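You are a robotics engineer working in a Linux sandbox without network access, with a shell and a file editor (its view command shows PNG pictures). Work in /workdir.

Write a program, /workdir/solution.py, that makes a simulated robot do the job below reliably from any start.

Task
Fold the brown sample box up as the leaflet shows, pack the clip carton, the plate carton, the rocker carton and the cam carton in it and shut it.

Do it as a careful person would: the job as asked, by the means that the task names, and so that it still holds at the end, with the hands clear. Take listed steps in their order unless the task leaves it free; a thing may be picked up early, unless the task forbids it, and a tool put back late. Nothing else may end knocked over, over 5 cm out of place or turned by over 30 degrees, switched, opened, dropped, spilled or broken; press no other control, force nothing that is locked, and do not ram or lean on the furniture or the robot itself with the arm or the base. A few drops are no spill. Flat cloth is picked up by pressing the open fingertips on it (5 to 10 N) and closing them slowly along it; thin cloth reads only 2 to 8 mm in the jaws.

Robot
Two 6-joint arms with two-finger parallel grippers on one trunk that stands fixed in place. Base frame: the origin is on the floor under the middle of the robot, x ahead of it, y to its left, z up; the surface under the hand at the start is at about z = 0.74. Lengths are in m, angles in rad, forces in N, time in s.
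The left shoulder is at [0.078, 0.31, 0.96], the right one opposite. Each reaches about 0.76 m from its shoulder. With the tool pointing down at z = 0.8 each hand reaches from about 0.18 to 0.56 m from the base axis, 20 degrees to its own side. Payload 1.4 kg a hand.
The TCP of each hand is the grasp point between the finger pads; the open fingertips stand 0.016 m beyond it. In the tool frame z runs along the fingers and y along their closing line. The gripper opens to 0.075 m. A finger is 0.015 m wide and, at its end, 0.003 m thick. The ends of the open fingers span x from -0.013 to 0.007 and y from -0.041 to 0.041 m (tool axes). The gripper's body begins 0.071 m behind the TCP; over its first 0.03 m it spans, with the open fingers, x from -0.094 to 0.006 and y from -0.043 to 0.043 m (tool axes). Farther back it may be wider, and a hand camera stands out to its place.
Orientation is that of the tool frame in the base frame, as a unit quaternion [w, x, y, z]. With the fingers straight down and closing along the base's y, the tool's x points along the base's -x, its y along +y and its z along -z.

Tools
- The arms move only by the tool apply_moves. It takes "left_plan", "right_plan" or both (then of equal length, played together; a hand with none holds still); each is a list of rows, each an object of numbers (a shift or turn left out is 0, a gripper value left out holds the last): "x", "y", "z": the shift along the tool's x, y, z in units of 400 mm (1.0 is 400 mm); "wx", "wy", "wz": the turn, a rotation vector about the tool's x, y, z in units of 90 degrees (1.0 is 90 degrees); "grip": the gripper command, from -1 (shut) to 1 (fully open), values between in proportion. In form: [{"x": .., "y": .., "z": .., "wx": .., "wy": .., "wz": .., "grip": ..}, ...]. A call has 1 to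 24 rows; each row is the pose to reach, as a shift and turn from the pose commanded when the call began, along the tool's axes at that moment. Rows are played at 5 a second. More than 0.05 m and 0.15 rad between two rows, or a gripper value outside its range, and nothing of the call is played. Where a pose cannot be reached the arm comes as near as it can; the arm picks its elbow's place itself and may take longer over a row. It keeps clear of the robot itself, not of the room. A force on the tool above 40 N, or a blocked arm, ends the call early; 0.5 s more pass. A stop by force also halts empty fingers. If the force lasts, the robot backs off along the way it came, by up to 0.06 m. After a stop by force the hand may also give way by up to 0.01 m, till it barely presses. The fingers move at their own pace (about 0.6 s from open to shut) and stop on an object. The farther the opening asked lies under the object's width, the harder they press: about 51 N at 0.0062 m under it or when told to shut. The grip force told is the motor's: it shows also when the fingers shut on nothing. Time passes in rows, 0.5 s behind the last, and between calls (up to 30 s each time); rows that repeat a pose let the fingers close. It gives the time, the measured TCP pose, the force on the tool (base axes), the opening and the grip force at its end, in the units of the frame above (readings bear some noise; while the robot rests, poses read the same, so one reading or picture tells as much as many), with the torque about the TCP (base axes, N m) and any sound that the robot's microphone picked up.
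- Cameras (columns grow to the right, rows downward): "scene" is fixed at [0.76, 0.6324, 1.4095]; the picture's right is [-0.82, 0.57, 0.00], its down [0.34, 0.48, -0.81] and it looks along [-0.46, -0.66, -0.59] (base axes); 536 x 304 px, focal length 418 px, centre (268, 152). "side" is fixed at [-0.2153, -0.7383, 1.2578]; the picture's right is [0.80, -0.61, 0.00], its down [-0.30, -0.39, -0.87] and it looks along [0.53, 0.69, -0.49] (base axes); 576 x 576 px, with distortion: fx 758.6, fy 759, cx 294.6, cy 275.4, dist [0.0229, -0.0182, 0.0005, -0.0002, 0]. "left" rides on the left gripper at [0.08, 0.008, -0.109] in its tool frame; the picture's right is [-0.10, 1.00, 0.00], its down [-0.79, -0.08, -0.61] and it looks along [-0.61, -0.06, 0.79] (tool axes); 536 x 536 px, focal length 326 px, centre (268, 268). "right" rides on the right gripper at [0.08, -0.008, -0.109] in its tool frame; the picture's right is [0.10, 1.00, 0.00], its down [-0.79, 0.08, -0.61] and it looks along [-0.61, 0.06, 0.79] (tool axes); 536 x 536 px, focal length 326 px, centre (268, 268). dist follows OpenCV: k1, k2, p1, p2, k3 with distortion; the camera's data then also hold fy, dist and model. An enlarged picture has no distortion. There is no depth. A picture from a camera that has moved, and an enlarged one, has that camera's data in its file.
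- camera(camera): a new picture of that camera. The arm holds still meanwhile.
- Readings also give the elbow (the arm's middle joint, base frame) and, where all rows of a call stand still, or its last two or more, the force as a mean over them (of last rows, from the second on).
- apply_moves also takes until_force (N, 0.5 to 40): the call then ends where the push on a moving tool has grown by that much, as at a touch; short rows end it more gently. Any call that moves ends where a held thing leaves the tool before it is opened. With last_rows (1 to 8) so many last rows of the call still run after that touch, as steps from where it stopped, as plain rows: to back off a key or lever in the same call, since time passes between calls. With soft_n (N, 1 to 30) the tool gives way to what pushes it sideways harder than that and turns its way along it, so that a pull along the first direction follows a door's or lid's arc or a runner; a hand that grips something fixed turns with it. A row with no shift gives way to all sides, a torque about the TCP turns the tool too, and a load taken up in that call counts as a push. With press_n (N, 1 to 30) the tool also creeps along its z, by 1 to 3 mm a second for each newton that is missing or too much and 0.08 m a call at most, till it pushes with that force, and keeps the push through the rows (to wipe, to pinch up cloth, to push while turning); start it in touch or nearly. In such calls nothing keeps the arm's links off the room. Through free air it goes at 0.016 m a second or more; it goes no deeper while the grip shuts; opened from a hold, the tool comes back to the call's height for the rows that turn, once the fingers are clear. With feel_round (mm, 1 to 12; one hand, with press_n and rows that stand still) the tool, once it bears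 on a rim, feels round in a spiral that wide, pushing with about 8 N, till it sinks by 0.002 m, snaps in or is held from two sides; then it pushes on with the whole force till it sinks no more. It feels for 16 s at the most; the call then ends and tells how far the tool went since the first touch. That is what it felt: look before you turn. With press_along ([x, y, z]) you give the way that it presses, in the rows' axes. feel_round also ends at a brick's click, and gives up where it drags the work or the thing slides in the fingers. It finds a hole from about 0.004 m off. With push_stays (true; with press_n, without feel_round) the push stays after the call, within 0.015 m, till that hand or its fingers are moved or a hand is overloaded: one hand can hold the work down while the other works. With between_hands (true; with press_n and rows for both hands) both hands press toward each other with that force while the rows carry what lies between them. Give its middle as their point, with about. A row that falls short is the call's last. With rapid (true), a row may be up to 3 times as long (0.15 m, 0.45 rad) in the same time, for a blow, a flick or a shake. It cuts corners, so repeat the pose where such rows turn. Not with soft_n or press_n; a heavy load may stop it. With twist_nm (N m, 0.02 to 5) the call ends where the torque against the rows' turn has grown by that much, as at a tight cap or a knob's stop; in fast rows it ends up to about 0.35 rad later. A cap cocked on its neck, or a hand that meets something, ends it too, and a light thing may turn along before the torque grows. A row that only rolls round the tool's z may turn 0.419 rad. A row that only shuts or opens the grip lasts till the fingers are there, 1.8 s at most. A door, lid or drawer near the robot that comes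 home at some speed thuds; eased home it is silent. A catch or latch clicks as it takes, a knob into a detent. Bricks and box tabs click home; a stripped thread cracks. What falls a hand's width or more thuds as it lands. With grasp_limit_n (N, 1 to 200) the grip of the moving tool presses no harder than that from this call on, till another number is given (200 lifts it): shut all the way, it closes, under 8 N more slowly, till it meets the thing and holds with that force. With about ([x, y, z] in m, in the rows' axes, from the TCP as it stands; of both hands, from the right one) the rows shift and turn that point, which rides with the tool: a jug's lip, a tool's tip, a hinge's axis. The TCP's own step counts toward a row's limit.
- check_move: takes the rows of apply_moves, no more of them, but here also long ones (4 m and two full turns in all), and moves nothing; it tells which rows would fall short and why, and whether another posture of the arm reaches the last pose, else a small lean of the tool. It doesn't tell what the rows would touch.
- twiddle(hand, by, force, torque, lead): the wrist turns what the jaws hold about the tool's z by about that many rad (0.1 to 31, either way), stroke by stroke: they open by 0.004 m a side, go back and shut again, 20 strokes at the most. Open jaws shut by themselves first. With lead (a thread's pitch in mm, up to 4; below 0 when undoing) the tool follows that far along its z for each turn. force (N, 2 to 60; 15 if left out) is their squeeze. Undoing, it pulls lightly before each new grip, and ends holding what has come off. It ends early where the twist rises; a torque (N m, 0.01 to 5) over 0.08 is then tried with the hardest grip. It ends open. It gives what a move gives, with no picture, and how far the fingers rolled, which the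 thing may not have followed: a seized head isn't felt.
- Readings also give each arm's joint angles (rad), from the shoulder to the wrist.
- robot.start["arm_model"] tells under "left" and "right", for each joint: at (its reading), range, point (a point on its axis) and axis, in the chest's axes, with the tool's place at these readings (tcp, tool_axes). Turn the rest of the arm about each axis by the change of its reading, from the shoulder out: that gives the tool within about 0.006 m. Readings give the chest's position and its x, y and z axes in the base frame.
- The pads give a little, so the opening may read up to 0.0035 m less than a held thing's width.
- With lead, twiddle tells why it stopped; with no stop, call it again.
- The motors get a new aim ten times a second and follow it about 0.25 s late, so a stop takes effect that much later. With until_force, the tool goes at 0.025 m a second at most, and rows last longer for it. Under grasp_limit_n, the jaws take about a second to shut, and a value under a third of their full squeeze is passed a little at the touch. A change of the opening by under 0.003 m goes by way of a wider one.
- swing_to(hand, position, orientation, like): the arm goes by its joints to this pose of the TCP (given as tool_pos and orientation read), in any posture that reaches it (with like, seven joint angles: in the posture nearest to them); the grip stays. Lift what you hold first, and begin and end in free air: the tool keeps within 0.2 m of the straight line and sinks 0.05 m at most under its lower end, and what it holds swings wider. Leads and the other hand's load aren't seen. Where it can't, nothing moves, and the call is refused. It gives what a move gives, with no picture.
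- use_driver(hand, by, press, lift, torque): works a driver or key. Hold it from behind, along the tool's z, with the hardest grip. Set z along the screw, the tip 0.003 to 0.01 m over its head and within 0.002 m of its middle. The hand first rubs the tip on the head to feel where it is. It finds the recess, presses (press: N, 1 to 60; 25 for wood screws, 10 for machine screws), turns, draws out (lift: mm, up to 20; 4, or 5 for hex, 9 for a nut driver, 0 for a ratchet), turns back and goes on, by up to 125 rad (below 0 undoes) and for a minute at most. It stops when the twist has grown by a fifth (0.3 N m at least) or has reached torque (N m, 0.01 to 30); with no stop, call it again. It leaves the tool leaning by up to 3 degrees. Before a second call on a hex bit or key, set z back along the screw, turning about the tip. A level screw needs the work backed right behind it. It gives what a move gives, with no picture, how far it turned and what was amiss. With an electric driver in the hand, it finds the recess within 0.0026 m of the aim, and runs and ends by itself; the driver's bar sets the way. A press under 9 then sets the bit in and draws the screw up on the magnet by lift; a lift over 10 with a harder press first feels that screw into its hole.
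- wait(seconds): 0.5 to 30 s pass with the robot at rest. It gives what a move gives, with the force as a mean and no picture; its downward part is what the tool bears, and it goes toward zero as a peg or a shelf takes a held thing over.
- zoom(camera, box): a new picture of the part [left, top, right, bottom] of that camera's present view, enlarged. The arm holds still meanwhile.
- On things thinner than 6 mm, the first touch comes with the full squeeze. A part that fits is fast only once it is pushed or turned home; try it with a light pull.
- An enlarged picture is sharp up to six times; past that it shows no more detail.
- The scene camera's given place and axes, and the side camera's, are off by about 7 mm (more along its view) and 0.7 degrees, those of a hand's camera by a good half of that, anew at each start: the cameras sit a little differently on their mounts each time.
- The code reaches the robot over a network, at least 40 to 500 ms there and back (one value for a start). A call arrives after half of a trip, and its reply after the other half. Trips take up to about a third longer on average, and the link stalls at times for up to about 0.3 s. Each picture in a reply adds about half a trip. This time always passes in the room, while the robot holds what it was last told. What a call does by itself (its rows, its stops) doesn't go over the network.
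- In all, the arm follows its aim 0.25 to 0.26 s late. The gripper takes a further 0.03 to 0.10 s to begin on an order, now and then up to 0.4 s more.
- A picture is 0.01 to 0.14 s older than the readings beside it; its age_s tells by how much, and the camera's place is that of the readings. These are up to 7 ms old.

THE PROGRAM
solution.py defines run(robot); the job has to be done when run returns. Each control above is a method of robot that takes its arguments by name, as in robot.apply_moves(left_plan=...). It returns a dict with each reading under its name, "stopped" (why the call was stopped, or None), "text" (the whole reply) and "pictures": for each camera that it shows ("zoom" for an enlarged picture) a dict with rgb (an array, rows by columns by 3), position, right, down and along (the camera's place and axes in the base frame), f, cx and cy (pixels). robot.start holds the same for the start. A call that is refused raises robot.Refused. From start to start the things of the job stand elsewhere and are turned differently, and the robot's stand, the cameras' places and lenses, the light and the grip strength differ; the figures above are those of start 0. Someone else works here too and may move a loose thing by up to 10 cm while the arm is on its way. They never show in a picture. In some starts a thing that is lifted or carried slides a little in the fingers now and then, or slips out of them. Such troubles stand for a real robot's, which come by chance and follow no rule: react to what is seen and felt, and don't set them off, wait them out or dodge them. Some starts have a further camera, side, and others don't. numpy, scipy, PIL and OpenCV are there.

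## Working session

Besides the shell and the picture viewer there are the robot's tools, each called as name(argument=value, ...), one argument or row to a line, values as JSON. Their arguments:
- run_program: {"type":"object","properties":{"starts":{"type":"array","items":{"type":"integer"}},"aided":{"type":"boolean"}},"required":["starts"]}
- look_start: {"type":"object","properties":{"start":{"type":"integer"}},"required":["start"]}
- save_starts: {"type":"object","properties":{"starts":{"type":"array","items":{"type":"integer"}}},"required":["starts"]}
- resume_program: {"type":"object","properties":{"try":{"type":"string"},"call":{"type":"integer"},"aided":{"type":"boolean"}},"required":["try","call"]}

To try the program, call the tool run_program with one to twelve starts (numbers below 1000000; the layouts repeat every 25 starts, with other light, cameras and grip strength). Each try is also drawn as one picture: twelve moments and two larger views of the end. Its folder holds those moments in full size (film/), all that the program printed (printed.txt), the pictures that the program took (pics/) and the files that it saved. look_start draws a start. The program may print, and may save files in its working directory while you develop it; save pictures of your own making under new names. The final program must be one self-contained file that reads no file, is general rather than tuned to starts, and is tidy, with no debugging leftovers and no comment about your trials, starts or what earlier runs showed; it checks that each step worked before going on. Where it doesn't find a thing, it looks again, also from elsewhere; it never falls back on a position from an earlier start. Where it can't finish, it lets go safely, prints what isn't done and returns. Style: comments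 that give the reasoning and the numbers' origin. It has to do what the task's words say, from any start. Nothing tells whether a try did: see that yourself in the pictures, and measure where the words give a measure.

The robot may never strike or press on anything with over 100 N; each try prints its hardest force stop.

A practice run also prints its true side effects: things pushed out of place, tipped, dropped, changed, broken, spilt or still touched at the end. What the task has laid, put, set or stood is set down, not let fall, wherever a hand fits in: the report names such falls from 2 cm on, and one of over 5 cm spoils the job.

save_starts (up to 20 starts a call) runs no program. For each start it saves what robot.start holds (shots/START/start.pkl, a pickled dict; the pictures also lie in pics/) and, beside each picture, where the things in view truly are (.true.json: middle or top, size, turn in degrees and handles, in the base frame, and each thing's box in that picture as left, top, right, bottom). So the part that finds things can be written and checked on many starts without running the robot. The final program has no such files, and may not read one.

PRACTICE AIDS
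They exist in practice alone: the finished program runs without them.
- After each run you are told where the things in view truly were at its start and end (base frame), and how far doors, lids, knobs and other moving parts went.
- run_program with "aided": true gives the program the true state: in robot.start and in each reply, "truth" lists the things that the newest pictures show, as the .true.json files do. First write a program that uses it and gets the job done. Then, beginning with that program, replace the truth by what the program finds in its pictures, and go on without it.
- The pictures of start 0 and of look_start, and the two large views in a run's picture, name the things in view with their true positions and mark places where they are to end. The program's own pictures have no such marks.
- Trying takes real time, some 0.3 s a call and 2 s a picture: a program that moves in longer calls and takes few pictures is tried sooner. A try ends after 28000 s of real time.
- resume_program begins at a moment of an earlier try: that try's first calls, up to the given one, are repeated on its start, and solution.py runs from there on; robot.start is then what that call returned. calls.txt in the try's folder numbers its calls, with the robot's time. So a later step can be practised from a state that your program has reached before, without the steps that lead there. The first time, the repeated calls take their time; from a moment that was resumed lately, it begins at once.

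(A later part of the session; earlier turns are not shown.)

```bash
cd /workdir && cat src/50_steps.py
```

```text
# ---------------------------------------------------------------- the folding steps

def stays(bent):
    """Where a crease comes to rest after it was bent so far: it gives back the first 14 degrees and 40 % of the rest."""
    return max(0.0, 0.6 * (bent - 14))


def jaw_axes(out, sense, tilt, lean):
    """Tool axes for jaws that close across a crease. out leads from the inner finger to the outer one; tilt
    raises the outer finger; lean turns the hand about the closing line, toward its camera."""
    y, z = sense * (out * cos(tilt) + Z * sin(tilt)), out * sin(tilt) - Z * cos(tilt)
    return np.array([np.cross(y, z), y, z]).T @ rot(-Y * lean * DEG)


class Step:
    """A piece of work on the box: its folds before, those that change, the ways to do it and the help it needs."""

    def __init__(self, name, folds, result, ways, helps=()):
        self.name, self.folds, self.result, self.ways, self.helps = name, folds, result, ways, helps


class Pinch(Step):
    """Bend a panel at the blank's rim with one hand.

    The inner fingertip pins the blank behind the crease while the outer one presses on the panel's edge.
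    Tilting the hand about the inner tip then lifts the edge by friction. From a panel that already stands
    high enough, shutting the jaws goes on to fold it over. A flat panel takes three pinches.
    """

    PRESS = 22  # N; with less the inner tip slides

    def __init__(self, folds, name, wanted):
        panel, angle = PANELS[name], max(0, folds[name])
        crease = PANELS["wall top"].crease if name == "inner wall" else panel.crease
        self.out, self.length, self.angle = panel.out, panel.edge - crease, angle
        self.middle = panel.out * crease + (-205 * Y if "wing" in name else 0)
        self.rise = self.length * sin(angle)
        self.inset = min(31 if angle < 10 else 52, FULL_GAP - 5 - self.length * cos(angle))
        self.tilt = 30 if angle > 10 or self.length > 40 else 27
        # From a lower start the edge meets the rubber pad too squarely to slide along it.
        self.folding = angle > 29 and name != "inner wall"
        self.bent = self.tilt + self.span(self.tilt)[0]
        if self.folding:
            # Past 135 degrees a side's ears run into the flat walls; a short inset leaves the fingertip no lever.
            self.bent = min(135 if "side" in name else 125 if self.inset < 42 else 178, wanted / 0.6 + 14)
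        ways = [self.way(*style) for style in itertools.product(SIDES, (1, -1), (0, 8, 16))]
        super().__init__(name, folds, {name: stays(self.bent)}, ways)

    def span(self, tilt):
        """The angle between panel and closing line, and the opening, while the edge sticks to the finger."""
        steep = math.asin(min(0.9, (self.rise + self.inset * sin(tilt)) / self.length)) / DEG
        steep = max(steep, self.angle)
        return steep, self.length * cos(steep) + self.inset * cos(tilt)

    def way(self, side, sense, lean):
        def at(tilt, gap, press=0, grip=None, pull=0, share=0, height=CARD):
            tip = np.array([7 if lean else 0, -sense * gap / 2, TIP])
            return key(jaw_axes(self.out, sense, tilt, lean), tip, self.middle - self.inset * self.out + height * Z,
                       gap, grip, -press * Z - pull * self.out, tip + share * sense * gap * Y)

        # At a flat panel the outer tip goes down onto the table, a card's thickness lower, and bears some of the press.
        low, share = (-2.3, 0.12) if self.angle < 10 else (0, 0)
        first, last = self.span(0)[1], self.span(self.tilt)[1]
        phases = {
            "above": [at(low, FULL_GAP, height=70)],
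            "near": [at(low, FULL_GAP, height=max(15, self.rise + 10))],
            "press": [at(low, FULL_GAP), at(low, FULL_GAP, 6, share=share), at(low, FULL_GAP, self.PRESS, share=share)],
            "grip": [at(low, gap, self.PRESS, share=share) for gap in np.arange(70, first, -5)]
            + [at(low, first, self.PRESS, first - 10, 3, share)] * 3,
            "lift": [at(tilt, self.span(tilt)[1], self.PRESS, self.span(tilt)[1] - 20, 5 - 5 * tilt / self.tilt)
                     for tilt in np.linspace(low + 5, self.tilt, 6)],
        }
        if self.folding:
            # Once the panel lies flat on the outer finger, that finger's tip goes round the crease with it.
            def beyond(angle, pull):
                radius = self.inset * sin(self.tilt)
                ahead, up = self.inset + radius * cos(angle), radius * sin(angle)
                gap = math.hypot(ahead, up)
                return at(math.atan2(up, ahead) / DEG, gap, self.PRESS, gap - 2, pull, -0.3 * cos(angle))

            shutting = np.linspace(last - 15, self.inset * cos(self.tilt), 4)
            fold = [at(self.tilt, gap, self.PRESS, gap - 3, 5) for gap in shutting]
            fold += [beyond(angle, 6 * sin(angle)) for angle in np.linspace(90 + self.tilt, self.bent, 5)]
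            phases["fold"] = fold + fold[-1:] * 7 + [at(self.tilt, gap, self.PRESS) for gap in (last - 10, last, last + 5)]
        phases["open"] = [at(self.tilt, FULL_GAP, self.PRESS / 2)]
        phases["leave"] = [at(self.tilt, FULL_GAP, height=15), at(10, FULL_GAP, height=75)]
        return Way(side, phases, lean * 4e-4)

    def run(self, hands):
        hands.go("near")
        hands.go("press", 5)
        # A flat edge needs a hard squeeze to stick to the finger; later on that would only shift the blank.
        hands.go("grip", 40, grasp_limit_n=18 if self.angle < 10 else 9)
        hands.go("lift", 40)
        if self.folding:
            hands.go("fold", 40, grasp_limit_n=20)
        hands.go("open", 6)
        hands.go("leave")


class Ear(Step):
    """Turn an ear in while the other hand pins the blank.

    A creased side is so limp that a push on its ear only tips it. So the jaws first shut on the ear askew,
    which breaks its crease and keeps the side upright. Then the outer finger sweeps it far round.
    """

    ASKEW, SWEPT, HEIGHT = 50, 125, 25

    def __init__(self, folds, name):
        panel = PANELS[name]
        self.along, self.across, self.length = panel.out, PANELS[panel.parent].out, panel.edge - panel.crease
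        self.corner = (HALF_BASE + 1) * self.across + panel.crease * self.along + self.HEIGHT * Z
        self.slant = 36 * cos(folds[panel.parent]) * self.across
        self.angle = min(self.ASKEW, max(0, folds[name]))
        ways = [self.way(*style) for style in itertools.product(SIDES, (1, -1), (0, 15, 30))]
        spots = [(0, -150), (0, -210)] if self.along[1] > 0 else [(0, 150), (-40, 150)]
        super().__init__(name, folds, {name: 88}, ways, [Help(pins(spots), None, folds)])

    def ray(self, angle):
        return self.along * cos(angle) - self.across * sin(angle)

    def way(self, side, sense, lean):
        # sense 1 has the fingers' straight edge toward the crease. At the height of the ear's top
        # their edges lie this far from their tip's corner, toward the crease:
        ray, R = self.ray, facing(bearing(-sense * self.ray(self.ASKEW)), lean)
        edge = 20 * math.tan(lean * DEG) if sense > 0 else 15 + 17 * math.tan((38 - lean) * DEG)
        grasp = self.length - (28 if sense > 0 else 9) + (edge if sense > 0 else 0)

        def at(place, gap, force=(0, 0, 0)):
            return key(R, (7, 0, TIP), self.corner + place, gap, force=force)

        def sweep(angle):
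            radius = np.interp(angle, (self.ASKEW, 90), (grasp - edge, self.length - 22))
            finger = radius * ray(angle) + edge * ray(self.ASKEW) - CARD / 2 * ray(angle + 90)
            return at(finger + 35 * ray(self.ASKEW + 90), 70, 1.5 * ray(angle + 90))

        def nip(past, inside, outside, push=0):
            """The fingers astride the side, so far from it, and so far past the ear's crease."""
            place = self.corner + (edge - past) * self.along + (outside - inside) / 2 * self.across
            return key(facing(bearing(-sense * self.along), lean), (7, 0, TIP), place, inside + outside,
                       force=-push * self.along)

        first = at(grasp * ray(self.angle) + self.slant, 56)
        turning = zip(np.linspace(self.angle, self.ASKEW, 6), np.linspace(1, 0, 6), (42, 30, 22, 14, 6, 0))
        gripping = [at(grasp * ray(angle) + part * self.slant, gap) for angle, part, gap in turning]
        behind, far = nip(-35, 34, 28), self.length - 20
        return Way(side, {
            "above": [raised(first, 55)],
            "down": [first],
            "grip": gripping + gripping[-1:],
            "open": [sweep(self.ASKEW)],
            "sweep": [sweep(angle) for angle in (*np.linspace(self.ASKEW + 10, self.SWEPT, 7), self.SWEPT)],
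            "hop": [sweep(90), raised(sweep(55), 5), raised(sweep(55), 40), raised(behind, 40), behind],
            "nip": [nip(0, 34, 28, 1), nip(far - 12, 30, 28, 2), nip(far - 4, 26, 2, 2), nip(far - 4, 24, 2, 2)],
            "shut": [nip(far, 16, 2, 1), nip(far, 10, 2)] + [nip(far, 6, 2)] * 6,
            "leave": [nip(far - 12, 26, 1), nip(-12, 34, 1), nip(-12, 34, 28), raised(nip(-12, 34, 28), 55)],
        }, lean * (3e-4 if sense > 0 else 1e-4))

    def run(self, hands):
        hands.go("down", 15)
        hands.go("grip", grasp_limit_n=15)
        hands.go("open", 6)
        hands.go("sweep")
        hands.go("hop")
        hands.go("nip", 10)
        hands.go("shut")
        hands.go("leave")


class Roll(Step):
    """Raise the front wall, roll the inner wall over the ears and press it home, while the other hand pins the base.

    The shut fingers get under the inner wall's lifted edge and take it up. Then the jaws open, the
    inner tip pushing the inner wall down while the outer one backs the front wall, and shut on both.
    """

    def __init__(self, folds):
        self.wall = folds["front wall"]
        ways = [self.way(*style) for style in itertools.product(SIDES, (1, -1), (5, 15, 28), (-35, -25), (-40, 0, 40))]
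        result = {name: 90 for name in PANELS if "front" in name or "side" in name or name in ("wall top", "inner wall")}
        # The fingertips' long side lies across the wall's top, so that they can't miss it.
        seats = [pressing(side, facing(camera_side, lean, 0), (0, 0, TIP), (x, HALF_BASE - 5, WALL + 4), 30, abs(lean) * 2e-4)
                 for side, camera_side, lean, x in itertools.product(SIDES, (-130, -110, -90, -70, -50, 50, 70, 90, 110, 130),
                                                                     range(-45, 46, 15), (-58, 58))]
        helps = [Help(pins([(0, -30), (0, -15)]), None, folds), Help(seats, ["held"], FLAT)]
        super().__init__("front wall", folds, result, ways, helps)

    def way(self, side, sense, lean, under, x):
        def at(ahead, height, tilt, gap=3, force=(0, 0), grip=None):
            return key(jaw_axes(Y, sense, tilt, lean), (7, -sense * gap / 2, TIP), (x, HALF_BASE + ahead, height),
                       gap, grip, (0, *force))

        def rising(angle, radius, push):
            return at(radius * cos(angle) + 4 * sin(angle), 2 + radius * sin(angle), under,
                      force=(-push * sin(angle) - cos(angle), push * cos(angle)))

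        def rolled(angle, press, short=0, reach=36):
            """The inner tip on the inner wall, which points so far below the level; the outer tip stays put."""
            ahead, height = -4 - reach * cos(angle) - 4 * sin(angle), 54 - (reach + 4) * sin(angle)
            gap = math.hypot(2 - ahead, height - 20)
            return at(ahead, height, math.atan2(20 - height, max(2 - ahead, 25)) / DEG, gap, (0, -press), gap - short)

        return Way(side, {
            "above": [at(108, 70, under)],
            "down": [at(108, 4, under)],
            "raise": [at(87, 4, under)] + [rising(angle, 86 - angle / 7, 2.5) for angle in range(10, 91, 10)],
            "over": [at(-15, 74, under, 30, (-2, -1)), at(-34, 58, under, 50, (0, -4))],
            "tuck": [at(-38, 42, -30, 50, (0, -5))] * 2,
            "close": [rolled(30, 6), rolled(40, 7)],
            "push": [rolled(50, 8, 3), rolled(60, 8, 4), rolled(60, 8, 4)],
            "shut": [rolled(75, 8, 6), rolled(90, 8, 10), rolled(90, 8, 12), rolled(90, 8, 12)],
            "held": [at(-8.5, 22, 3, 10, (0, -4), 0)] * 2,
            "open": [at(-40, 22, 0, FULL_GAP)],
            "leave": [at(-40, 50, 0, FULL_GAP), at(-20, 100, 0, FULL_GAP)],
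        }, abs(lean - 15) * 2e-4 + (under + 35) * 3e-4)

    def run(self, hands):
        hands.go("down")
        hands.go("raise", 10)
        hands.go("over", 8)
        hands.go("tuck", 5)
        hands.go("close", 4, grasp_limit_n=10)
        hands.go("push", 4, grasp_limit_n=25)
        hands.go("shut", 4, grasp_limit_n=200)
        hands.go("held", 4, grasp_limit_n=25)
        hands.press(1)
        hands.go("held", 4, grasp_limit_n=8)
        hands.dismiss("open", "leave")
        hands.go("open", 6)
        hands.go("leave")


def lid_point(back, lid, along, inward=0.0):
    """Where a point lies (y, z in mm) that is so far along the lid from its crease and so far off its inner face."""
    total = back + lid
    return np.array([-HALF_BASE - WALL * cos(back) - along * cos(total) + inward * sin(total),
                     CARD / 2 + WALL * sin(back) + along * sin(total) + inward * cos(total)])


class LiftLid(Step):
    """Lift the lid by a wing, held so lightly that it swivels between the pads, so that it stays off the table."""

    UP = 68

    def __init__(self, folds):
        self.back = folds["back wall"]
        ways = [self.way(*style) for style in itertools.product(SIDES, (1, -1), (90, -90), (18, 30))]
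        helps = [Help(pins([(-30, 15), (30, 15)]), None, {**folds, "back wall": self.UP + 5})]
        super().__init__("back wall", folds, {"back wall": 20}, ways, helps)

    def way(self, side, wing, camera_side, lean):
        def at(angle, gap, pull=0):
            R = facing(camera_side, lean * angle / self.UP, 90)
            return key(R, (0, 0, 8), (wing * 72.3, *lid_point(angle, 0, 95, 22)), gap, gap if gap > 3 else 0,
                       pull * (Z * cos(angle) + Y * sin(angle)))

        return Way(side, {
            "above": [raised(at(self.back, 45), 60)],
            "down": [at(self.back, 45)],
            "grip": [at(self.back, 3)] * 3,
            "lift": [at(angle, 3, 2) for angle in np.linspace(self.back + 5, self.UP, 9)] + [at(self.UP, 3, 2)] * 10,
            "lower": [at(angle, 3) for angle in np.linspace(self.UP - 8, 25, 4)],
            "open": [at(25, 45)],
            "leave": [raised(at(25, 45), 55)],
        }, lean * 2e-4)

    def run(self, hands):
        hands.go("down")
        hands.go("grip", 6, grasp_limit_n=10)
        hands.go("lift")
        hands.go("lower")
        hands.go("open", 10)
        hands.go("leave")


class Carry(Step):
    """Take a carton from one place to another; both are (x, y, z of its bottom, yaw) in the box frame."""

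    def __init__(self, folds, name, source, target):
        self.source, self.target = source, target
        styles = itertools.product(SIDES, (0, 90, 180, 270), (0, 180), (-15, 0, 15, 30, 45))
        super().__init__(name, folds, {}, [self.way(*style) for style in styles])

    def way(self, side, turn, flip, lean):
        width = CARTON[0 if turn % 180 else 1]

        def at(place, yaw, gap, grip=None, press=0):
            R = facing(place[3] + yaw, lean)
            return key(R, (0, 0, TIP - 6), (*place[:2], place[2] + 11), gap, grip, -press * Z)

        take, put = at(self.source, turn, width, 0), at(self.target, turn + flip, width, 0)
        wide, loose = at(self.source, turn, FULL_GAP), at(self.target, turn + flip, width + 7)
        return Way(side, {
            "above": [raised(wide, 70)],
            "down": [wide],
            "grip": [take] * 3,
            "lift": [raised(take, 80)],
            "over": [raised(put, 80)],
            "lower": [raised(put, 8), at(self.target, turn + flip, width, 0, 2)],
            "open": [loose],
            "leave": [raised(loose, 70)],
        }, abs(lean) * 2e-4 + (0.015 if turn % 180 else 0))

    def run(self, hands):
        hands.go("down", 15)
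        hands.go("grip", 6, grasp_limit_n=25)
        hands.go("lift", 15)
        hands.swing("over")
        hands.go("lower", 8)
        hands.go("open")
        hands.go("leave", 15)


class Shut(Step):
    def __init__(self, folds):
        self.back, self.lid, self.flap = folds["back wall"], folds["lid"], folds["lid flap"]
        ways = [self.way(*style) for style in itertools.product(SIDES, (1, -1), (5, 20), (-35, 0, 35))]
        upright = {**folds, "back wall": 90, "lid": 25}
        super().__init__("lid", folds, {"back wall": 90, "lid": 90}, ways, [Help(pins([(-30, 25), (30, 25)], CARD + CARTON[2], 15), ("above", "down", "raise", "over"), upright)])

    def way(self, side, sense, lean, x):
        def cage(back, lid, push, depth=25, off=2, gap=50):
            """The lid's end with its flap loosely between the jaws, its edge on the rear finger's pad."""
            total = back + lid
            R = jaw_axes(-Y, sense, np.clip(total - 105, -40, 0), lean)
            return key(R, (0, sense * (gap / 2 - off), TIP - depth), (x, *lid_point(back, lid, 143)), gap,
                       force=push * (Y * sin(total) + Z * cos(total)))

        def on_top(lid, along, press, gap, tilt=0, pull=0):
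            """The rear fingertip on the lid."""
            return key(jaw_axes(-Y, sense, tilt, lean), (7, sense * gap / 2, TIP), (x, *lid_point(90, lid, along, -2)),
                       gap, force=-press * Z - pull * Y)

        def roof(lid, flap, reach=30, press=1.5):
            """The front fingertip on the flap, too."""
            ahead, inward = 34 + reach * cos(flap) + 2 * sin(flap), 2 + reach * sin(flap) - 2 * cos(flap)
            return on_top(lid, 109, press, math.hypot(ahead, inward), math.atan2(inward, ahead) / DEG + lid - 90, 1.2)

        return Way(side, {
            "above": [raised(cage(self.back, self.lid, 0, -45, 15, FULL_GAP), 25)],
            "down": [cage(self.back, self.lid, 0, -25, 15, FULL_GAP), cage(self.back, self.lid, 0, 25, 15, FULL_GAP)],
            "raise": [cage(angle, self.lid, 1.3, gap=60) for angle in np.linspace(self.back, 90, 9)],
            "over": [cage(90, 10, 1.8, gap=60), cage(90, 18, 1.8, gap=66), on_top(24, 116, 2, 75)],
            "wings": [on_top(lid, along, 2, 75) for lid, along in ((30, 114), (40, 112), (50, 110), (62, 109))],
            "flap": [roof(62, flap) for flap in np.linspace(self.flap, 108, 7)]
            + [roof(lid, 108) for lid in (62, 62, 66, 70, 73, 76)]
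            + [roof(79, 104, 24, 4), roof(82, 100, 17, 6), roof(84, 98, 12, 6), on_top(85, 109, 5, 60, 0)],
            "home": [on_top(90, 109, 8, 60, -3), on_top(90, 109, 14, 60, -3)],
            "dwell": [on_top(90, 109, 14, 60, -3)] * 5,
            "leave": [on_top(90, 110, 0, 60), raised(on_top(90, 110, 0, 60), 60), raised(on_top(90, 30, 0, 60), 160)],
        }, lean * 2e-4 + abs(x) * 1e-4)

    def run(self, hands):
        for phase in ("down", "raise", "over"):
            hands.go(phase, 15)
        hands.dismiss("wings", "flap", "home", "leave")
        hands.go("wings", 6, grasp_limit_n=15)
        hands.go("flap")
        hands.go("home", 6)
        hands.go("dwell")
        hands.go("leave")
```

```bash
cd /workdir && cat src/60_sight.py src/65_scene.py src/70_job.py
```

```text
# ---------------------------------------------------------------- pictures

# Colours are told apart by two ratios that shade leaves alone: warm is ln(red / blue), and green is
# ln(green) less the mean of the other two. Both count from the blue table's, which takes a camera's cast out.
# Grey is then 0.35 warm and the card 0.8; the floor is as warm as the card, but 0.1 less green.
GREY = 0.35
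FINGERTIP_ROW, PALM_ROW = 215, 380  # where the hand begins in its own camera's pictures


def ramp(values, low, high):
    return np.clip((values - low) / (high - low), 0, 1)


def sample(image, pixels):
    return ndimage.map_coordinates(image, [pixels[..., 1], pixels[..., 0]], order=1, output=np.float32)


def fill(mask, pixels, value=1):
    """Paint the convex hull of some pixels."""
    hull = cv2.convexHull(np.clip(pixels * 16, -1e6, 1e6).round().astype(np.int32))
    cv2.fillConvexPoly(mask, hull, value, shift=4)


class View:
    """A picture from a hand's camera, with the joint angles at which it was taken."""

    def __init__(self, arm, other, picture):
        self.arm, self.q, self.camera = arm, arm.q, arm.camera_pose(arm.q)
        red, green, blue = cv2.split(np.log(cv2.GaussianBlur(picture["rgb"].astype(np.float32), (0, 0), 0.8) + 6))
        colours = np.array([red - blue, green - (red + blue) / 2, (red + green + blue) / 3])
        palm = np.median(colours[:, 440:500, 150:400], axis=(1, 2))
        table = np.abs(colours[0] - palm[0] + 0.42) < 0.2
        reference = np.median(colours[:, table], axis=1) if table.sum() > 5000 else palm + (-GREY, 0.04, 1)
        self.warm, self.green, self.light = colours - reference[:, None, None].astype(np.float32)
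        self.free = self.unhidden(other)
        card = ramp(self.warm, 0.5, 0.65) * ramp(self.warm, 1.5, 1.3) * ramp(abs(self.green - 0.04), 0.12, 0.08)
        self.card = (2 * card - 1) * self.free

    def pixels(self, points):
        return self.arm.project(self.camera, points)[0]

    def unhidden(self, other):
        """1 where the robot doesn't hide the table."""
        free, own = np.ones(self.warm.shape, np.uint8), self.arm.balls
        free[PALM_ROW:] = 0
        ring = np.array([heading(angle)[:2] for angle in range(0, 360, 30)])
        blots = [(own[finger], RADII[finger] + 0.004) for finger in np.arange(FINGERS.stop).reshape(2, -1)]
        blots += [(centre[None], radius + 0.015) for centre, radius in [*zip(other.balls, RADII), *zip(own[-6:], RADII[-6:])]]
        for centres, radii in blots:
            pixels, depths = self.arm.project(self.camera, centres)
            if depths.min() > 0.03:
                fill(free, (pixels[:, None] + (self.arm.focal * radii / depths)[:, None, None] * ring).reshape(-1, 2), 0)
        beam = np.array(list(itertools.product(*np.linspace(*BEAM, 12).T)))
        pixels, depths = self.arm.project(self.camera, beam)
        if depths.max() > 0.03:
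            fill(free, pixels[depths > 0.03], 0)
        return free

    def silhouette(self, solids, fine=1):
        """A mask of some convex solids, with so many cells to a pixel."""
        mask = np.zeros(np.multiply(self.free.shape, fine), np.uint8)
        for corners in solids:
            fill(mask, (self.pixels(corners) + 0.5) * fine - 0.5)
        return mask

    def covered(self, evidence, solids):
        """The sum of some evidence over what these solids would cover."""
        mask = self.silhouette(solids)
        return cv2.mean(evidence, mask)[0] * cv2.countNonZero(mask)

    def offset(self, solids, reach):
        """By how many pixels, up to reach, the card lies off these solids."""
        padded = np.pad(self.card[::2, ::2], reach // 2)
        scores = cv2.matchTemplate(padded, self.silhouette(solids)[::2, ::2].astype(np.float32), cv2.TM_CCORR)
        return 2.0 * (np.array(cv2.minMaxLoc(scores)[3]) - reach // 2)

    def match(self, box, folds, reach, shift=0):
        """Find the box's outline against the table, within reach pixels of where it is expected.

        Returns which of the EDGES were found, the pixels where, and the outline's normals there.
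        """
        pixels, ahead = np.moveaxis(self.pixels(np.vstack(folded(box, folds, EDGES))).reshape(-1, 2, 2), 1, 0)
        normals, mask = unit(ahead - pixels)[:, ::-1] * (1, -1), self.silhouette(folded(box, folds), 4)
        beside = np.array([sample(mask, (pixels + 0.5 + d * normals) * 4 - 0.5) for d in (-5, -0.4, 0.4, 5)]) > 0.5
        outward = beside[:2].any(0).astype(int) - beside[2:].any(0)
        which = np.flatnonzero(outward)
        pixels, normals = pixels[which] + shift, normals[which] * outward[which, None]
        steps = np.arange(-reach - 4, reach + 4.1, 0.5)
        across = pixels[:, None] + steps[:, None] * normals[:, None]
        warm, card = sample(self.warm, across), sample(self.card, across)
        i = np.arange(8, len(steps) - 8)
        plain = (card[:, i - 8] > 0) & (card[:, i - 5] > 0) & (card[:, i + 8] < -0.9) & (warm[:, i + 8] < 0.25)
        crossing = plain & (warm[:, i] >= 0.45) & (warm[:, i + 1] < 0.45)
        found = np.flatnonzero(crossing.any(1))
        j = i[np.where(crossing, np.abs(steps[i]), np.inf).argmin(1)][found]
        distance = steps[j] + 0.5 * (warm[found, j] - 0.45) / (warm[found, j] - warm[found, j + 1])
        return which[found], pixels[found] + distance[:, None] * normals[found], normals[found]


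def rim_points(box, folds):
    return np.vstack(folded(box, folds, EDGES))[::2]


def misfit(views, matches, points):
    """How many pixels these rim points lie off the places where they were found."""
    return np.concatenate([dot(view.pixels(points[which]) - pixels, normals)
                           for view, (which, pixels, normals) in zip(views, matches)])


def adjust(residuals, start, expected, spread, scale):
    """Robust least squares for numbers that are known beforehand to within a spread.

    Neighbouring edge points err alike, so about nine of them count as one measurement good to scale pixels.
    """
    x = (start - expected) / spread
    for _ in range(2):
        r = residuals(expected + x * spread)
        J = np.array([(residuals(expected + (x + step) * spread) - r) / 0.01 for step in 0.01 * np.eye(len(x))]).T
        change = np.zeros(len(x))
        for width in scale * np.array((8, 4, 2, 1.5, 1.5, 1.5)):
            weighted = J.T / (1 + ((r + J @ change) / width) ** 2) / (9 * scale ** 2)
            change = -np.linalg.solve(weighted @ J + np.eye(len(x)), weighted @ r + x)
        x = x + change
    return expected + x * spread


# How large an arm's errors are likely to be (see Arm.errors); the wrist's joints are the soft ones.
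LIKELY_ERRORS = np.array([[0.015] * 3 + [0.04] * 3, [0.002] * 3 + [0.025] * 3, [0.003] * 6, [0.008] * 3 + [0.004] * 3])


def calibrate(arms, views, matches, box, scale):
    """Fit both arms' errors and the flat blank's place to its outline in many views. Returns that place."""
    def residuals(numbers):
        for arm, errors in zip(arms.values(), numbers[3:].reshape(2, 4, 6)):
            arm.errors, own = errors, [view for view in views if view.arm is arm]
            for view, camera in zip(own, arm.camera_pose(np.array([view.q for view in own]))):
                view.camera = camera
        return misfit(views, matches, apply(on_table(*numbers[:3]), rim))

    rim = rim_points(np.eye(4), FLAT)
    start = np.r_[place_of(box), np.ravel([arm.errors for arm in arms.values()])]
    best = adjust(residuals, start, np.r_[start[:3], np.zeros(48)], np.r_[0.05, 0.05, 10, np.tile(LIKELY_ERRORS.ravel(), 2)], scale)
    residuals(best)
    return on_table(*best[:3])


# ---------------------------------------------------------------- the table from above

CELL, CORNER = 0.005, np.array([-0.2, -0.9])
CELLS = np.moveaxis(np.indices((260, 370)), 0, -1) * CELL + CORNER


def from_above(views, image_of, height=0.0):
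    """Each view's image of a level plane, as a map of CELLS, and where the view has that plane in clear sight."""
    points = np.c_[CELLS.reshape(-1, 2), np.full(CELLS.size // 2, TABLE + height)]
    maps, seen = [], []
    for view in views:
        pixels, depths = view.arm.project(view.camera, points)
        steep = (unit(view.camera[:3, 3] - points)[:, 2] > 0.45) & (depths > 0.05)
        seen.append((sample(view.free, pixels) > 0.99) & steep)
        maps.append(sample(image_of(view).astype(np.float32), pixels) * seen[-1])
    return np.reshape(maps, (-1, *CELLS.shape[:2])), np.reshape(seen, (-1, *CELLS.shape[:2]))


def cells_of(points):
    """Where points lie in such a map, as its column and row."""
    return ((points[..., :2] - CORNER) / CELL)[..., ::-1]


def footprint(solids):
    mask = np.zeros(CELLS.shape[:2], np.uint8)
    for corners in solids:
        fill(mask, cells_of(corners))
    return mask > 0


def distance_to(mask):
    return ndimage.distance_transform_edt(~mask) * CELL


def find_box(views, folds, yaws):
    """Where the box's shape covers the most card, and the share of that shape which is seen to be card."""
    maps, seen = from_above(views, lambda view: view.card, 0.005)
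    card, best = (maps.sum(0) / np.maximum(seen.sum(0), 1)).astype(np.float32), (-1, None)
    for yaw in yaws:
        shape = footprint(folded(on_table(*CELLS[65, 65], yaw), folds))[:131, :131]
        rim = (distance_to(shape) < 0.02) & ~shape
        scores = cv2.filter2D(card, -1, shape - 0.5 * rim, borderType=cv2.BORDER_CONSTANT) / (shape.sum() + 0.5 * rim.sum())
        if scores.max() > best[0]:
            best = scores.max(), on_table(*CELLS.reshape(-1, 2)[scores.argmax()], yaw)
    return best[::-1]


class Unknown:
    """Stands for the ground until it has been seen: anything ahead may be as tall as the leaflet."""

    @staticmethod
    def distance(points):
        return np.maximum(points[..., 2] - TABLE - Ground.LEAFLET_HEIGHT, 0.3 - points[..., 0])


class Ground:
    """The table's outline and the things on it that are to stay as they are."""

    LEAFLET_HEIGHT, LEAFLET_LEAN, CLUTTER_HEIGHT = 0.27, 33, 0.035

    def __init__(self, views, own_things):
        maps, seen = from_above(views, lambda view: (abs(view.warm) < 0.17) & (abs(view.green) < 0.07) & (view.light > -0.9))
        table = ndimage.binary_opening(maps.sum(0) > 0.25 * np.maximum(seen.sum(0), 2), iterations=2)
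        patches, _ = ndimage.label(table)
        large = table & (np.bincount(patches.ravel())[patches] > 150)
        outline = footprint([CELLS[large]])
        self.inside = distance_to(~outline) - distance_to(outline)
        clear = table | (distance_to(footprint(own_things)) < 0.02)
        clutter = ndimage.binary_opening(~clear & (self.inside > 0.015) & (seen.sum(0) > 0))
        self.to_clutter = distance_to(clutter)
        paper = from_above(views, lambda view: (abs(view.warm - 0.42) < 0.17) & (view.light > -0.3))[0]
        self.leaflets = self.find_leaflets(table, paper.sum(0) > 0.5 * np.maximum(seen.sum(0), 1))

    def find_leaflets(self, table, paper):
        """Frames and lengths of the leaflets' feet: long straight borders between table and paper."""
        paper = ndimage.binary_opening(ndimage.binary_closing(paper, iterations=2), iterations=2)
        patches, _ = ndimage.label(paper)
        paper &= np.bincount(patches.ravel())[patches] > 400
        border, leaflets = CELLS[paper & (distance_to(table) < 0.012) & (self.inside > 0.025)], []
        normals = np.array([heading(angle)[:2] for angle in range(-90, 90)])
        while len(border) > 50:
            offsets = np.sort(border @ normals.T, axis=0).T
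            votes = np.array([np.searchsorted(row, row + 0.012) for row in offsets]) - np.arange(len(border))
            i, j = np.unravel_index(votes.argmax(), votes.shape)
            if votes[i, j] < 50:
                break
            foot = on_table(*normals[i] * offsets[i, j], i - 90)
            behind, along, _ = apply(inv(foot), np.c_[border, np.zeros(len(border))]).T
            first, last = np.percentile(along[abs(behind - 0.006) < 0.008], (0, 100))
            leaflets.append((foot @ pose(p=Y * (first + last) / 2), last - first))
            border = border[(behind < -0.02) | (along < first - 0.1) | (along > last + 0.1)]
        return leaflets

    def on_table(self, points):
        """How far points lie inside the table's outline."""
        return sample(self.inside, cells_of(points))

    def distance(self, points):
        """How far points lie from the leaflets and the clutter."""
        distance = np.maximum(sample(self.to_clutter, cells_of(points)), points[..., 2] - TABLE - self.CLUTTER_HEIGHT)
        for foot, length in self.leaflets:
            x, y, z = np.moveaxis(apply(inv(foot), points), -1, 0)
            before = z * sin(self.LEAFLET_LEAN) - x * cos(self.LEAFLET_LEAN)
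            distance = np.minimum(distance, np.maximum.reduce([before, abs(y) - length / 2 - 0.01, z - self.LEAFLET_HEIGHT]))
        return distance


# ---------------------------------------------------------------- looking

def lookouts(arm):
    """Some thousand postures from which a hand's camera looks down at the table."""
    low, high = (-1.3, -0.6, 0.6, math.pi - 1.1, -0.8, -1.9), (1.3, 1.3, 2.7, math.pi + 0.5, 0.8, 1.9)
    q = np.random.default_rng(0).uniform(low, high, (30000, 6))
    q[:, 3] -= q[:, 1] + q[:, 2]  # what was drawn is the hand's whole pitch
    x, _, z = chain(arm.side, q)[2][:, :3, 3].T
    return q[(joint_room(q) > 0.1) & (x > 0.2) & (z > TABLE + 0.1) & (z < TABLE + 0.42)]


class Scene:
    """What is known of the things on the table."""

    def __init__(self):
        self.ground, self.box, self.folds, self.cartons = Unknown, on_table(0.4, 0, 0), dict(FLAT), {}


class Eyes:
    """Takes the hands' cameras to where they see best, and keeps the scene up to date."""

    def __init__(self, mover):
        self.mover, self.arms, self.scene = mover, mover.arms, mover.scene
        self.lookouts = {side: lookouts(arm) for side, arm in self.arms.items()}

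    def picture(self, side):
        picture = self.mover.rig.call("camera", camera=side)["pictures"][side]
        return View(self.arms[side], self.arms[OTHER[side]], picture)

    def in_sight(self, side, points):
        """For each lookout: which points it has in the clear part of its picture, and where its camera is."""
        arm = self.arms[side]
        cameras = arm.camera_pose(self.lookouts[side])
        pixels, depths = arm.project(cameras, points)
        aside, row = abs(pixels[..., 0] - arm.centre[0]), pixels[..., 1]
        steep = unit(cameras[:, None, :3, 3] - points)[..., 2] > 0.5
        return (depths > 0.1) & (aside < 255) & (row > 12) & (row < FINGERTIP_ROW + aside / 4) & steep, cameras[:, :3, 3]

    def look_from(self, side, merits):
        """A view from the best lookout that the arm can get to."""
        postures = self.lookouts[side][np.argsort(-merits)[:1500]]
        postures = postures[self.mover.planner.free_room(side, postures, FULL_GAP, alone=True) > 0.025]
        for q in postures[:20]:
            try:
                self.mover.make_room(OTHER[side], balls(side, np.linspace(self.arms[side].q, q, 5)[1:], FULL_GAP))
                self.mover.swing(side, q)
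                return self.picture(side)
            except Setback:
                self.mover.let_go()
        raise Setback(f"the {side} camera can't get a view")

    def survey(self):
        """Views that together cover all within reach."""
        spots = np.array([(x, y, TABLE) for x in np.arange(0.2, 0.9, 0.05) for y in np.arange(-0.7, 0.75, 0.05)])
        spots = spots[np.hypot(spots[:, 0], np.maximum(abs(spots[:, 1]) - 0.25, 0)) < 0.87]
        views, wanted = [], np.ones(len(spots))
        for side in SIDES * 3:
            self.mover.rig.set_grip(side, 4)
            sight = self.in_sight(side, spots)[0]
            views.append(self.look_from(side, sight @ wanted))
            wanted *= 1 - 0.8 * sample(views[-1].free, views[-1].pixels(spots))
        return views

    def align(self, views, matches):
        """Take the newest views into the calibration, first roughly and then ever more finely."""
        scene, new = self.scene, views[len(matches):]
        for reach in (24, 12, 5, 3):
            shifts = [view.offset(folded(scene.box, FLAT), 80) if reach == 24 else 0 for view in new]
            found = [view.match(scene.box, FLAT, reach, shift) for view, shift in zip(new, shifts)]
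            scene.box = calibrate(self.arms, views, matches + found, scene.box, reach / 6)
        matches += found

    def get_bearings(self):
        """Find the blank and the table, and learn the arms' errors from many views of the blank."""
        scene, views, matches = self.scene, self.survey(), []
        scene.box, share = find_box(views, FLAT, range(-180, 180, 6))
        if share < 0.3:
            raise Setback("the blank is not in sight")
        self.align(views, matches)
        scene.ground = Ground(views, folded(scene.box, FLAT))
        rim = np.vstack(folded(scene.box, FLAT))[::3]
        for side in SIDES:
            sight, places = self.in_sight(side, rim[rim[:, 0] > 0.17])
            good = np.minimum(sight.mean(1), 0.6) * 20 - 10 * np.maximum(places[:, 2] - TABLE - 0.3, 0)
            for _ in range(10):
                # The less a posture is like the earlier ones, the more it tells.
                novelty = cdist(self.lookouts[side], [view.q for view in views if view.arm.side == side], "seuclidean",
                                V=self.lookouts[side].var(0)).min(1)
                views.append(self.look_from(side, good + novelty))
                self.align(views, matches)
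        matches = [view.match(scene.box, FLAT, 3) for view in views]
        scene.box = calibrate(self.arms, views, matches, scene.box, 0.5)
        return views


# ---------------------------------------------------------------- the job

class Job:
    def __init__(self, robot):
        self.rig = Rig(robot)
        self.arms = self.rig.arms
        self.scene = Scene()
        self.planner = Planner(self.arms, self.scene)

    def swing(self, side, goal):
        route = self.planner.route(side, goal)
        if route is None:
            raise Setback(f"no clear way for the {side} arm")
        for q in route:
            self.rig.swing(side, q)

    def make_room(self, side, needed):
        """Take an arm aside if it is near these balls of the other one."""
        if between(self.arms[side].balls[None], needed)[0] < 0.04:
            rests = self.planner.rests(side)
            room = np.minimum(between(balls(side, rests, FULL_GAP), needed) - 0.03,
                              self.planner.free_room(side, rests, FULL_GAP))
            self.swing(side, rests[np.minimum(room, 0.03).argmax()])

    def sweep_of(self, side, frame, keys):
        """The balls of an arm on its way to these keys and at them."""
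        arm = self.arms[side]
        q = joints_for(side, np.array([arm.pose] + [frame @ k.T for k in keys]))
        return balls(side, np.vstack([np.linspace(q[0], q[1], 5)[1:], q[2:]]), FULL_GAP)

    def approach(self, side, frame, first):
        if first.grip < self.arms[side].grip:
            self.rig.set_grip(side, first.grip)
        self.swing(side, self.arms[side].aim(frame, [first])[0])
        self.rig.set_grip(side, first.grip)

    def let_go(self):
        """After a stop: take the force off, open the jaws and lift the hands clear of the work."""
        def gently(arm, T, gap):
            with contextlib.suppress(Setback):
                self.rig.play(arm.side, [(T, gap)], 12)

        low = [arm for arm in self.arms.values() if arm.pose[2, 3] < TABLE + 0.1]
        for arm in low:
            gently(arm, arm.reading, arm.grip)
        for arm in sorted(low, key=lambda arm: -arm.gap):
            gap = FULL_GAP if arm.gap > 6 else 12
            gently(arm, arm.command, gap)
            for _ in range(3):
                if arm.pose[2, 3] < TABLE + 0.08:
                    gently(arm, pose(p=Z * (TABLE + 0.11 - arm.pose[2, 3])) @ arm.command, gap)

    def perform(self, step, plan):
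        hands, way, box = Hands(self, step, plan), plan.way, self.scene.box
        if plan.helps:
            self.make_room(way.side, self.sweep_of(OTHER[way.side], box, keys_of(plan.helps[0])))
            hands.press(0)
        else:
            self.make_room(OTHER[way.side], self.sweep_of(way.side, box, [k for _, k in outline_of(way)]))
        self.approach(way.side, box, way.phases["above"][0])
        step.run(hands)
        self.scene.folds.update(step.result)
        if hands.pressing:
            self.make_room(way.side, self.sweep_of(OTHER[way.side], box, keys_of(hands.pressing)[:1]))
            hands.let_up()


class Hands:
    """Both hands at work on one step."""

    def __init__(self, job, step, plan):
        self.job, self.rig, self.step, self.plan, self.frame = job, job.rig, step, plan, job.scene.box
        self.arm, self.pressing = job.arms[plan.way.side], None

    def go(self, phase, pace=25, **options):
        self.rig.go(self.arm.side, self.frame, self.plan.way.phases[phase], pace, **options)
        self.job.trace(self.step, self.plan.way, phase)

    def swing(self, phase):
        self.job.swing(self.arm.side, self.arm.aim(self.frame, self.plan.way.phases[phase])[-1])

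    def press(self, which):
        self.let_up()
        self.pressing = way = self.plan.helps[which]
        above, down = keys_of(way)
        self.job.approach(way.side, self.frame, above)
        self.rig.go(way.side, self.frame, [raised(down, 10)])
        self.rig.go(way.side, self.frame, [raised(down, 0), down._replace(force=down.force / 4), down], 6)

    def let_up(self):
        way, self.pressing = self.pressing, None
        if way:
            above, down = keys_of(way)
            self.rig.go(way.side, self.frame, [raised(down, 0), raised(down, 10), above], 15)

    def dismiss(self, *phases):
        """The helping hand lets go and gets out of the way of these phases."""
        self.let_up()
        keys = [k for phase, k in outline_of(self.plan.way) if phase in phases]
        self.job.make_room(OTHER[self.arm.side], self.job.sweep_of(self.arm.side, self.frame, keys))
```

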